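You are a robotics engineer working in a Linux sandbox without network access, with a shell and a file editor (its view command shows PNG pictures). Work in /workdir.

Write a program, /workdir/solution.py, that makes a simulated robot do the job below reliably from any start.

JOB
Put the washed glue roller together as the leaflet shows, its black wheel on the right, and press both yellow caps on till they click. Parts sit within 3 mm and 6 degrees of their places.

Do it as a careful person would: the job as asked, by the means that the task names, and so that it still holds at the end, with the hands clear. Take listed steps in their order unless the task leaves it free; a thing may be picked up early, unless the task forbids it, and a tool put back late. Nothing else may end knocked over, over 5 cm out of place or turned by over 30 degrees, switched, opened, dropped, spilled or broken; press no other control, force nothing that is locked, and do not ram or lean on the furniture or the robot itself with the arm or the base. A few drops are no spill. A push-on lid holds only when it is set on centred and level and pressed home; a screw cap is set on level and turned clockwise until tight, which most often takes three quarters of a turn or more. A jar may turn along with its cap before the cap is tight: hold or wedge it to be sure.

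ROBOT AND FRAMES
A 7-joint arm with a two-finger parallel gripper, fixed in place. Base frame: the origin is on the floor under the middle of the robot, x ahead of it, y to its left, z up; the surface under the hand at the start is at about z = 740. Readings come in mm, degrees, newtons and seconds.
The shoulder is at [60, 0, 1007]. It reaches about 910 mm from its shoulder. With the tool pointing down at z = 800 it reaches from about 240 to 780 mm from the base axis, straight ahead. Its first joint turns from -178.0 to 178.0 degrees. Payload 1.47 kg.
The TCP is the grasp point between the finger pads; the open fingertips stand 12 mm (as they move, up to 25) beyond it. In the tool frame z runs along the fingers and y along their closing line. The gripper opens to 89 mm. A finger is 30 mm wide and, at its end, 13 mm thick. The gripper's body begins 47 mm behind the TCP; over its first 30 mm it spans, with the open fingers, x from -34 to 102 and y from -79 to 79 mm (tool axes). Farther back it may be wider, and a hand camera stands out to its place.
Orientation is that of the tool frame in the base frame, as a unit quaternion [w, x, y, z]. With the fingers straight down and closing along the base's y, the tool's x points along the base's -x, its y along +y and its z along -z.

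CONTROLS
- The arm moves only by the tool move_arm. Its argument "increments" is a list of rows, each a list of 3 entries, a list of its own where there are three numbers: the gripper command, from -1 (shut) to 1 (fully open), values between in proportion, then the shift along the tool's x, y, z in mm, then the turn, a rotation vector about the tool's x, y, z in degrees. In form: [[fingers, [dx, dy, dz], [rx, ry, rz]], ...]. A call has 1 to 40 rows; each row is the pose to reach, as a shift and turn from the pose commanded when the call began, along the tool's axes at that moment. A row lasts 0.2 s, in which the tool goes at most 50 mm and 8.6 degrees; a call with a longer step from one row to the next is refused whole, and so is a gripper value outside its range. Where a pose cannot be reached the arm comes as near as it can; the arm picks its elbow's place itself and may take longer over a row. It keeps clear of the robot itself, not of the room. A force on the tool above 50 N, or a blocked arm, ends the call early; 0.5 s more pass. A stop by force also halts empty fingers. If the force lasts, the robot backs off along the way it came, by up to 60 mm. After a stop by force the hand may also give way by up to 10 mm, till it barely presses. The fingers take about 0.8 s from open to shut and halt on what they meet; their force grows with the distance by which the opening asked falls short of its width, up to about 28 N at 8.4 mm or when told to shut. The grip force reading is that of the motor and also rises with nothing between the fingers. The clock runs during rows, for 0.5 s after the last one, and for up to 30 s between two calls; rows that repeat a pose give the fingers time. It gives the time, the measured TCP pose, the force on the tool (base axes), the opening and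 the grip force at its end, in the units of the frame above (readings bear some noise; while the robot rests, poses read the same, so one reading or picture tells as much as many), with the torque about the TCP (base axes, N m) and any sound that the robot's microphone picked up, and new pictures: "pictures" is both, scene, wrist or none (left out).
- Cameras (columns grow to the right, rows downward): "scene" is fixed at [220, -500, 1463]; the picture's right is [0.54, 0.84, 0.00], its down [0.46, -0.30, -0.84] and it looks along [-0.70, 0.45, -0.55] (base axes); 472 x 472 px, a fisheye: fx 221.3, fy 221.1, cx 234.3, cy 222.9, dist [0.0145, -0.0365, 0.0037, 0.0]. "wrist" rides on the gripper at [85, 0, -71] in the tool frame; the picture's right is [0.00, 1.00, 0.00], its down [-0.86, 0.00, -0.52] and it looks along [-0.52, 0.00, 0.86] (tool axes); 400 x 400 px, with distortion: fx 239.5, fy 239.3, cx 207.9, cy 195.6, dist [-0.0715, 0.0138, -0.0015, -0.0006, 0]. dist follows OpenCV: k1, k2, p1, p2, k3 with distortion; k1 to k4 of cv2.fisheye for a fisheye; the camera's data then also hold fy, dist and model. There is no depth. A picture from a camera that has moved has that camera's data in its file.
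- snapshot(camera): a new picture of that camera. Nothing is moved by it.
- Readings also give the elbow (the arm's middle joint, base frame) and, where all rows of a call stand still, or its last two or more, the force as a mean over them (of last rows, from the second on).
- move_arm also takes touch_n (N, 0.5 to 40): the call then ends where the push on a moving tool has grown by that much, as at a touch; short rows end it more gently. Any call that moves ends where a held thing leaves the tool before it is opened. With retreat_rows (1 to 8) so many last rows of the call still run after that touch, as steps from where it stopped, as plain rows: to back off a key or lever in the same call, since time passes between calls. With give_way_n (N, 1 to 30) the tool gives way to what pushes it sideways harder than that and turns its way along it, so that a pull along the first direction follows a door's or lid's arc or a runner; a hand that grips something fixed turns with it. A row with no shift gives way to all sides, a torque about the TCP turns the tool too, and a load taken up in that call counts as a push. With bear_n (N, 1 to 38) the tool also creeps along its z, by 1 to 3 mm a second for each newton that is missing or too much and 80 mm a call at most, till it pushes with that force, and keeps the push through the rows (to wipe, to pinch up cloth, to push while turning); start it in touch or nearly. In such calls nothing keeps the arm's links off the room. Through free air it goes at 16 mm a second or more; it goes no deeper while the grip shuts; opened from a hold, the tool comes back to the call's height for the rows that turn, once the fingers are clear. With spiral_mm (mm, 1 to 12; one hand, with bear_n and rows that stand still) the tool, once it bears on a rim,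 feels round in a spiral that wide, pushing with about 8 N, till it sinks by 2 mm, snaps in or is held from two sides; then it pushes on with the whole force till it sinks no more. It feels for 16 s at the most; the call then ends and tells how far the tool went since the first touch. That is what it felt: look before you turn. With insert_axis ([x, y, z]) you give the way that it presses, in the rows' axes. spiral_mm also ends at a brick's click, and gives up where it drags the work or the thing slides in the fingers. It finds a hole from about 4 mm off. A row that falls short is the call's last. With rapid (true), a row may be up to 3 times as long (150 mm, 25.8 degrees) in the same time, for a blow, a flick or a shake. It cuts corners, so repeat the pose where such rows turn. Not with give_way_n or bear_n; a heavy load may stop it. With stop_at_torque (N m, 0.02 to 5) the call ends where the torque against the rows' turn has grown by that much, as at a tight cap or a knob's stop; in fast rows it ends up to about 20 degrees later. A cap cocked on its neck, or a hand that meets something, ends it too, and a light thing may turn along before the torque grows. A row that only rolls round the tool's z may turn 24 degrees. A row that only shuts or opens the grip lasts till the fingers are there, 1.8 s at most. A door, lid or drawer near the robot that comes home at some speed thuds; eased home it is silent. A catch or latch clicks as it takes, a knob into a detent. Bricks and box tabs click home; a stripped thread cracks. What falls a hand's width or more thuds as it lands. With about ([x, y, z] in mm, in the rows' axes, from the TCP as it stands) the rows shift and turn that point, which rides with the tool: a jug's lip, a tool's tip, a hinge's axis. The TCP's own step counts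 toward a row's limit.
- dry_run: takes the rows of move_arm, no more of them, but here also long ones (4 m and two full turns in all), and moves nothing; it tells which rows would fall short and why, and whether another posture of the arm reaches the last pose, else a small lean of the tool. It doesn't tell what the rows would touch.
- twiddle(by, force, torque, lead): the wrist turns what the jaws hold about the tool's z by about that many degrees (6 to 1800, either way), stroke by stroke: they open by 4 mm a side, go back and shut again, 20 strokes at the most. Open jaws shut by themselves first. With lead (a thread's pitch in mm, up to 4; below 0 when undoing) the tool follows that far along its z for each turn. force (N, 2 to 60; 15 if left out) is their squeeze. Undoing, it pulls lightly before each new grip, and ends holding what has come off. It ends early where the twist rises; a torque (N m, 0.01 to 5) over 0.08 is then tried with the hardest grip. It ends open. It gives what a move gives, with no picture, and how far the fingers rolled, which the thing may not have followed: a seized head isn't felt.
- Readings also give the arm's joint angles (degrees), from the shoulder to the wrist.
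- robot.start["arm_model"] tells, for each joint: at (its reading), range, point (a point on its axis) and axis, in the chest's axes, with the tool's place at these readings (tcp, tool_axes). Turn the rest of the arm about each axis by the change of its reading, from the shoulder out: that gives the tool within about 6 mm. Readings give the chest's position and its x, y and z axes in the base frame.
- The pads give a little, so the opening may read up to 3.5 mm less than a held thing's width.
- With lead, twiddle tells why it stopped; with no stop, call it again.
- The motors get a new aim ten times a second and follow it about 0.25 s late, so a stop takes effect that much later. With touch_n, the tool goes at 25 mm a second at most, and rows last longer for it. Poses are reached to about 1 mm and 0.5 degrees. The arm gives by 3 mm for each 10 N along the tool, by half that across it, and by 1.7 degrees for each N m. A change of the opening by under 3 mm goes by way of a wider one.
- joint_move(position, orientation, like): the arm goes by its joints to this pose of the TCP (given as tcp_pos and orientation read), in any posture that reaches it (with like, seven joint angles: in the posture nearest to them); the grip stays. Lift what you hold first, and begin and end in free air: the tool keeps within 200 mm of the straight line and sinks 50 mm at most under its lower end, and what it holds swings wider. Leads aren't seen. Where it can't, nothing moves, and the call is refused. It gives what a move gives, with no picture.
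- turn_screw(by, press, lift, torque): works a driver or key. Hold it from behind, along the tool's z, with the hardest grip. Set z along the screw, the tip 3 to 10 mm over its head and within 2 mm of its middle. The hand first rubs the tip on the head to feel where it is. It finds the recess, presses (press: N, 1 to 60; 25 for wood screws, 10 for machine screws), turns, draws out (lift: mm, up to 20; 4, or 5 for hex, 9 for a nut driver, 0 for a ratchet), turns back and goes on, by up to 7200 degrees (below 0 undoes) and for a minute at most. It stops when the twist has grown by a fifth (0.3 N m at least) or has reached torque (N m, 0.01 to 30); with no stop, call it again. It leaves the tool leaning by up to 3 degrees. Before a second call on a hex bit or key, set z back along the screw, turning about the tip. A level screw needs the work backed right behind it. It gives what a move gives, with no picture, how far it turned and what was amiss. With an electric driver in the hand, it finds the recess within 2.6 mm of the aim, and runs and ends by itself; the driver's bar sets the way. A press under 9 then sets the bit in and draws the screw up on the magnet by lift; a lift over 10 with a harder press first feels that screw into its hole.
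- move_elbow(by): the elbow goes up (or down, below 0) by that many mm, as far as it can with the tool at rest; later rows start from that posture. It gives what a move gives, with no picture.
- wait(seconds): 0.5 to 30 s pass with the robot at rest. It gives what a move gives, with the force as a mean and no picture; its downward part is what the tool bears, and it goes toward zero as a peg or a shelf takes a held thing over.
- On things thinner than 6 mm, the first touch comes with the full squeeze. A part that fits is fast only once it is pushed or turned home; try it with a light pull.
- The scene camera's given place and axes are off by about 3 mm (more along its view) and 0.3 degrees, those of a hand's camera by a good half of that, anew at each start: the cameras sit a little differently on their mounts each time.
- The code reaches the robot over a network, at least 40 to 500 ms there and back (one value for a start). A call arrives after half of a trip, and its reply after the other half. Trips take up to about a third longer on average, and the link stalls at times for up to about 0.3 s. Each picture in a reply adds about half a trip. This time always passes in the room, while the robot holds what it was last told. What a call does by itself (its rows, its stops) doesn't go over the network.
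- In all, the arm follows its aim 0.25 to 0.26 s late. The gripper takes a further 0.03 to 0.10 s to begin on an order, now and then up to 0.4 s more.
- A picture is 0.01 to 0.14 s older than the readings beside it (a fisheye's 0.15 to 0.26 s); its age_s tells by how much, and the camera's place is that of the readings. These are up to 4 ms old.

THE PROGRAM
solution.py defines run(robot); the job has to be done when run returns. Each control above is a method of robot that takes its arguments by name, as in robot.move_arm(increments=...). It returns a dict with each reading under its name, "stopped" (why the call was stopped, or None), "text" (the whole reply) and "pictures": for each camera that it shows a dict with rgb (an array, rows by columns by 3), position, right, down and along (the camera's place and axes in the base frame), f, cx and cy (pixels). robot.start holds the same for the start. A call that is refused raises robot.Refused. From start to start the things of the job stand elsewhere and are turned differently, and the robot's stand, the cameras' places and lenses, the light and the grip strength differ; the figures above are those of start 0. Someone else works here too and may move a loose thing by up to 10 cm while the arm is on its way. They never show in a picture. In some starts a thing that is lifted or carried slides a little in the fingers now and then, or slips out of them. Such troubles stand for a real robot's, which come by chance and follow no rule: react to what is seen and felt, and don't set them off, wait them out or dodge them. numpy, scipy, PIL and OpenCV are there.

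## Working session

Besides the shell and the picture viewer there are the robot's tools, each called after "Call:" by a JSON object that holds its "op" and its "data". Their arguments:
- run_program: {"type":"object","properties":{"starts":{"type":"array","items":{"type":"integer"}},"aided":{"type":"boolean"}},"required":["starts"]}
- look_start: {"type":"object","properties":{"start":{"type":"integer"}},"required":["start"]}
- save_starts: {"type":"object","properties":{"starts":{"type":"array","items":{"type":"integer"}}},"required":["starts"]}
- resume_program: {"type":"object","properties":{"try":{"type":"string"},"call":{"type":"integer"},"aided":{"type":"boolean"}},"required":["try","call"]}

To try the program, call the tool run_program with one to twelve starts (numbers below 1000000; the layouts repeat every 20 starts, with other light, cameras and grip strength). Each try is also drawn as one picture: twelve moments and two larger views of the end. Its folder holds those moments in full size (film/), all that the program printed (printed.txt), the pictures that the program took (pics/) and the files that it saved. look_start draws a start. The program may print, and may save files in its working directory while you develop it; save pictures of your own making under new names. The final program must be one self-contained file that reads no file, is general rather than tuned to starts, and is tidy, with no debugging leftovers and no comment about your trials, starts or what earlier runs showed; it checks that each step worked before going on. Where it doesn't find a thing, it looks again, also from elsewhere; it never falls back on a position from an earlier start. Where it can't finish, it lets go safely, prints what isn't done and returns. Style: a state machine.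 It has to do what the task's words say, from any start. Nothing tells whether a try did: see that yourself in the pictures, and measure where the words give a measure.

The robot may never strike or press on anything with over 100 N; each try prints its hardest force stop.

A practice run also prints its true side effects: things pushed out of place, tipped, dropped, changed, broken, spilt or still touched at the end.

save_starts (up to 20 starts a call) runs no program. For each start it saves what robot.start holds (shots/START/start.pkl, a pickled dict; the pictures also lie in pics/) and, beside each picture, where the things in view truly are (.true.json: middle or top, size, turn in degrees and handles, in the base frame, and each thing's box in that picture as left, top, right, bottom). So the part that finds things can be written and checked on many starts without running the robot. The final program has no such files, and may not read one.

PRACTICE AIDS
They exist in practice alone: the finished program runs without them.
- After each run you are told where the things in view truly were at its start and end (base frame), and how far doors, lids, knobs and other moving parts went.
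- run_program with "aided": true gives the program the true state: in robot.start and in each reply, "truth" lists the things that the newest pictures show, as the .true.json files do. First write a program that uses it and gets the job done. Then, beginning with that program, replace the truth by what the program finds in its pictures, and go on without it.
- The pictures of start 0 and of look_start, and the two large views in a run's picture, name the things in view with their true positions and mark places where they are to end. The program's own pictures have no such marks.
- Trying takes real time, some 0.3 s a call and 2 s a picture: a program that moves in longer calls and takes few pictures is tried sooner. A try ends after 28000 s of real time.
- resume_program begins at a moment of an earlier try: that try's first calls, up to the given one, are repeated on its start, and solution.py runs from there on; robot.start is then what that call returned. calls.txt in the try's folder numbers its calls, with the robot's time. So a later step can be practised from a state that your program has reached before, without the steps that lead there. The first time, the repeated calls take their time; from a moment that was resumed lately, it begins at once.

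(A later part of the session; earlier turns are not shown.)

```bash
cd /workdir && md5sum solution.py out/final_d.py && wc -l solution.py && python -m py_compile solution.py && echo ok && grep -nE "open\(|np\.load|imread|pickle|truth|imwrite|\.save\(" solution.py; ls runs | tail -25
```

```text
8da6a2a8247a610f51847b94ff19a628  solution.py
8da6a2a8247a610f51847b94ff19a628  out/final_d.py
1957 solution.py
ok
064_start1131
064_start1136
064_start1138
064_start1139
064_start1146
065_start320
065_start321
065_start322
065_start323
065_start324
065_start325
065_start326
065_start327
065_start328
065_start329
066_start330
066_start331
066_start332
066_start333
066_start334
066_start335
066_start336
066_start337
066_start338
066_start339
```

View /workdir/runs/066_start338/film.png

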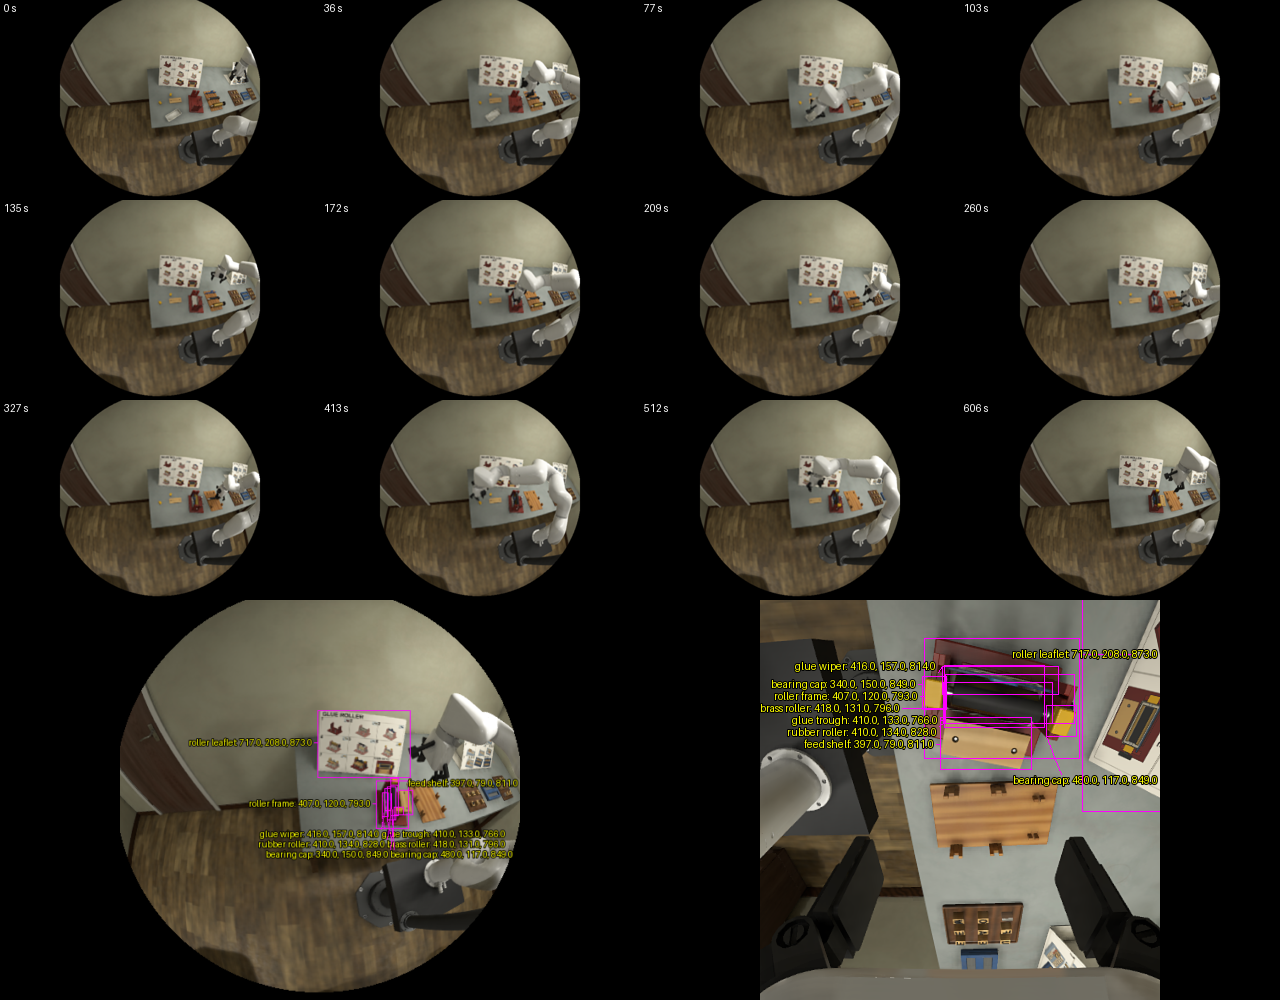

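```bash
cd /workdir && for d in runs/065_start3* runs/066_start3*; do echo "== $d"; cut -c1-200 $d/printed.txt | head -14; done
```

```text
== runs/065_start320
trough: it slipped out of the fingers
rubber roller: the hand met something on its way
left cap: it slipped out of the fingers
shelf: it slipped out of the fingers
shelf: it had to be drawn into the open
The glue roller is put together.
== runs/065_start321
brass roller: it did not go in
The glue roller is put together.
== runs/065_start322
The glue roller is put together.
== runs/065_start323
wiper: it slipped out of the fingers
left cap: it slipped out of the fingers
left cap: it is not where it was
The glue roller is put together.
== runs/065_start324
right cap: it is not where it was
The glue roller is put together.
== runs/065_start325
trough: it is not where it was
The glue roller is put together.
== runs/065_start326
wiper: it is not where it was
The glue roller is put together.
== runs/065_start327
The glue roller is put together.
== runs/065_start328
The glue roller is put together.
== runs/065_start329
The glue roller is put together.
== runs/066_start330
The glue roller is put together.
== runs/066_start331
trough: it is not where it was
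rubber roller: it slipped out of the fingers
left cap: it had to be drawn into the open
The glue roller is put together.
== runs/066_start332
trough: it is not where it was
The glue roller is put together.
== runs/066_start333
The glue roller is put together.
== runs/066_start334
shelf: it slipped out of the fingers
The glue roller is put together.
== runs/066_start335
The glue roller is put together.
== runs/066_start336
The glue roller is put together.
== runs/066_start337
The glue roller is put together.
== runs/066_start338
brass roller: it slipped out of the fingers
rubber roller: it slipped out of the fingers
shelf: it slipped out of the fingers
The glue roller is put together.
== runs/066_start339
left cap: it is not where it was
The glue roller is put together.
```

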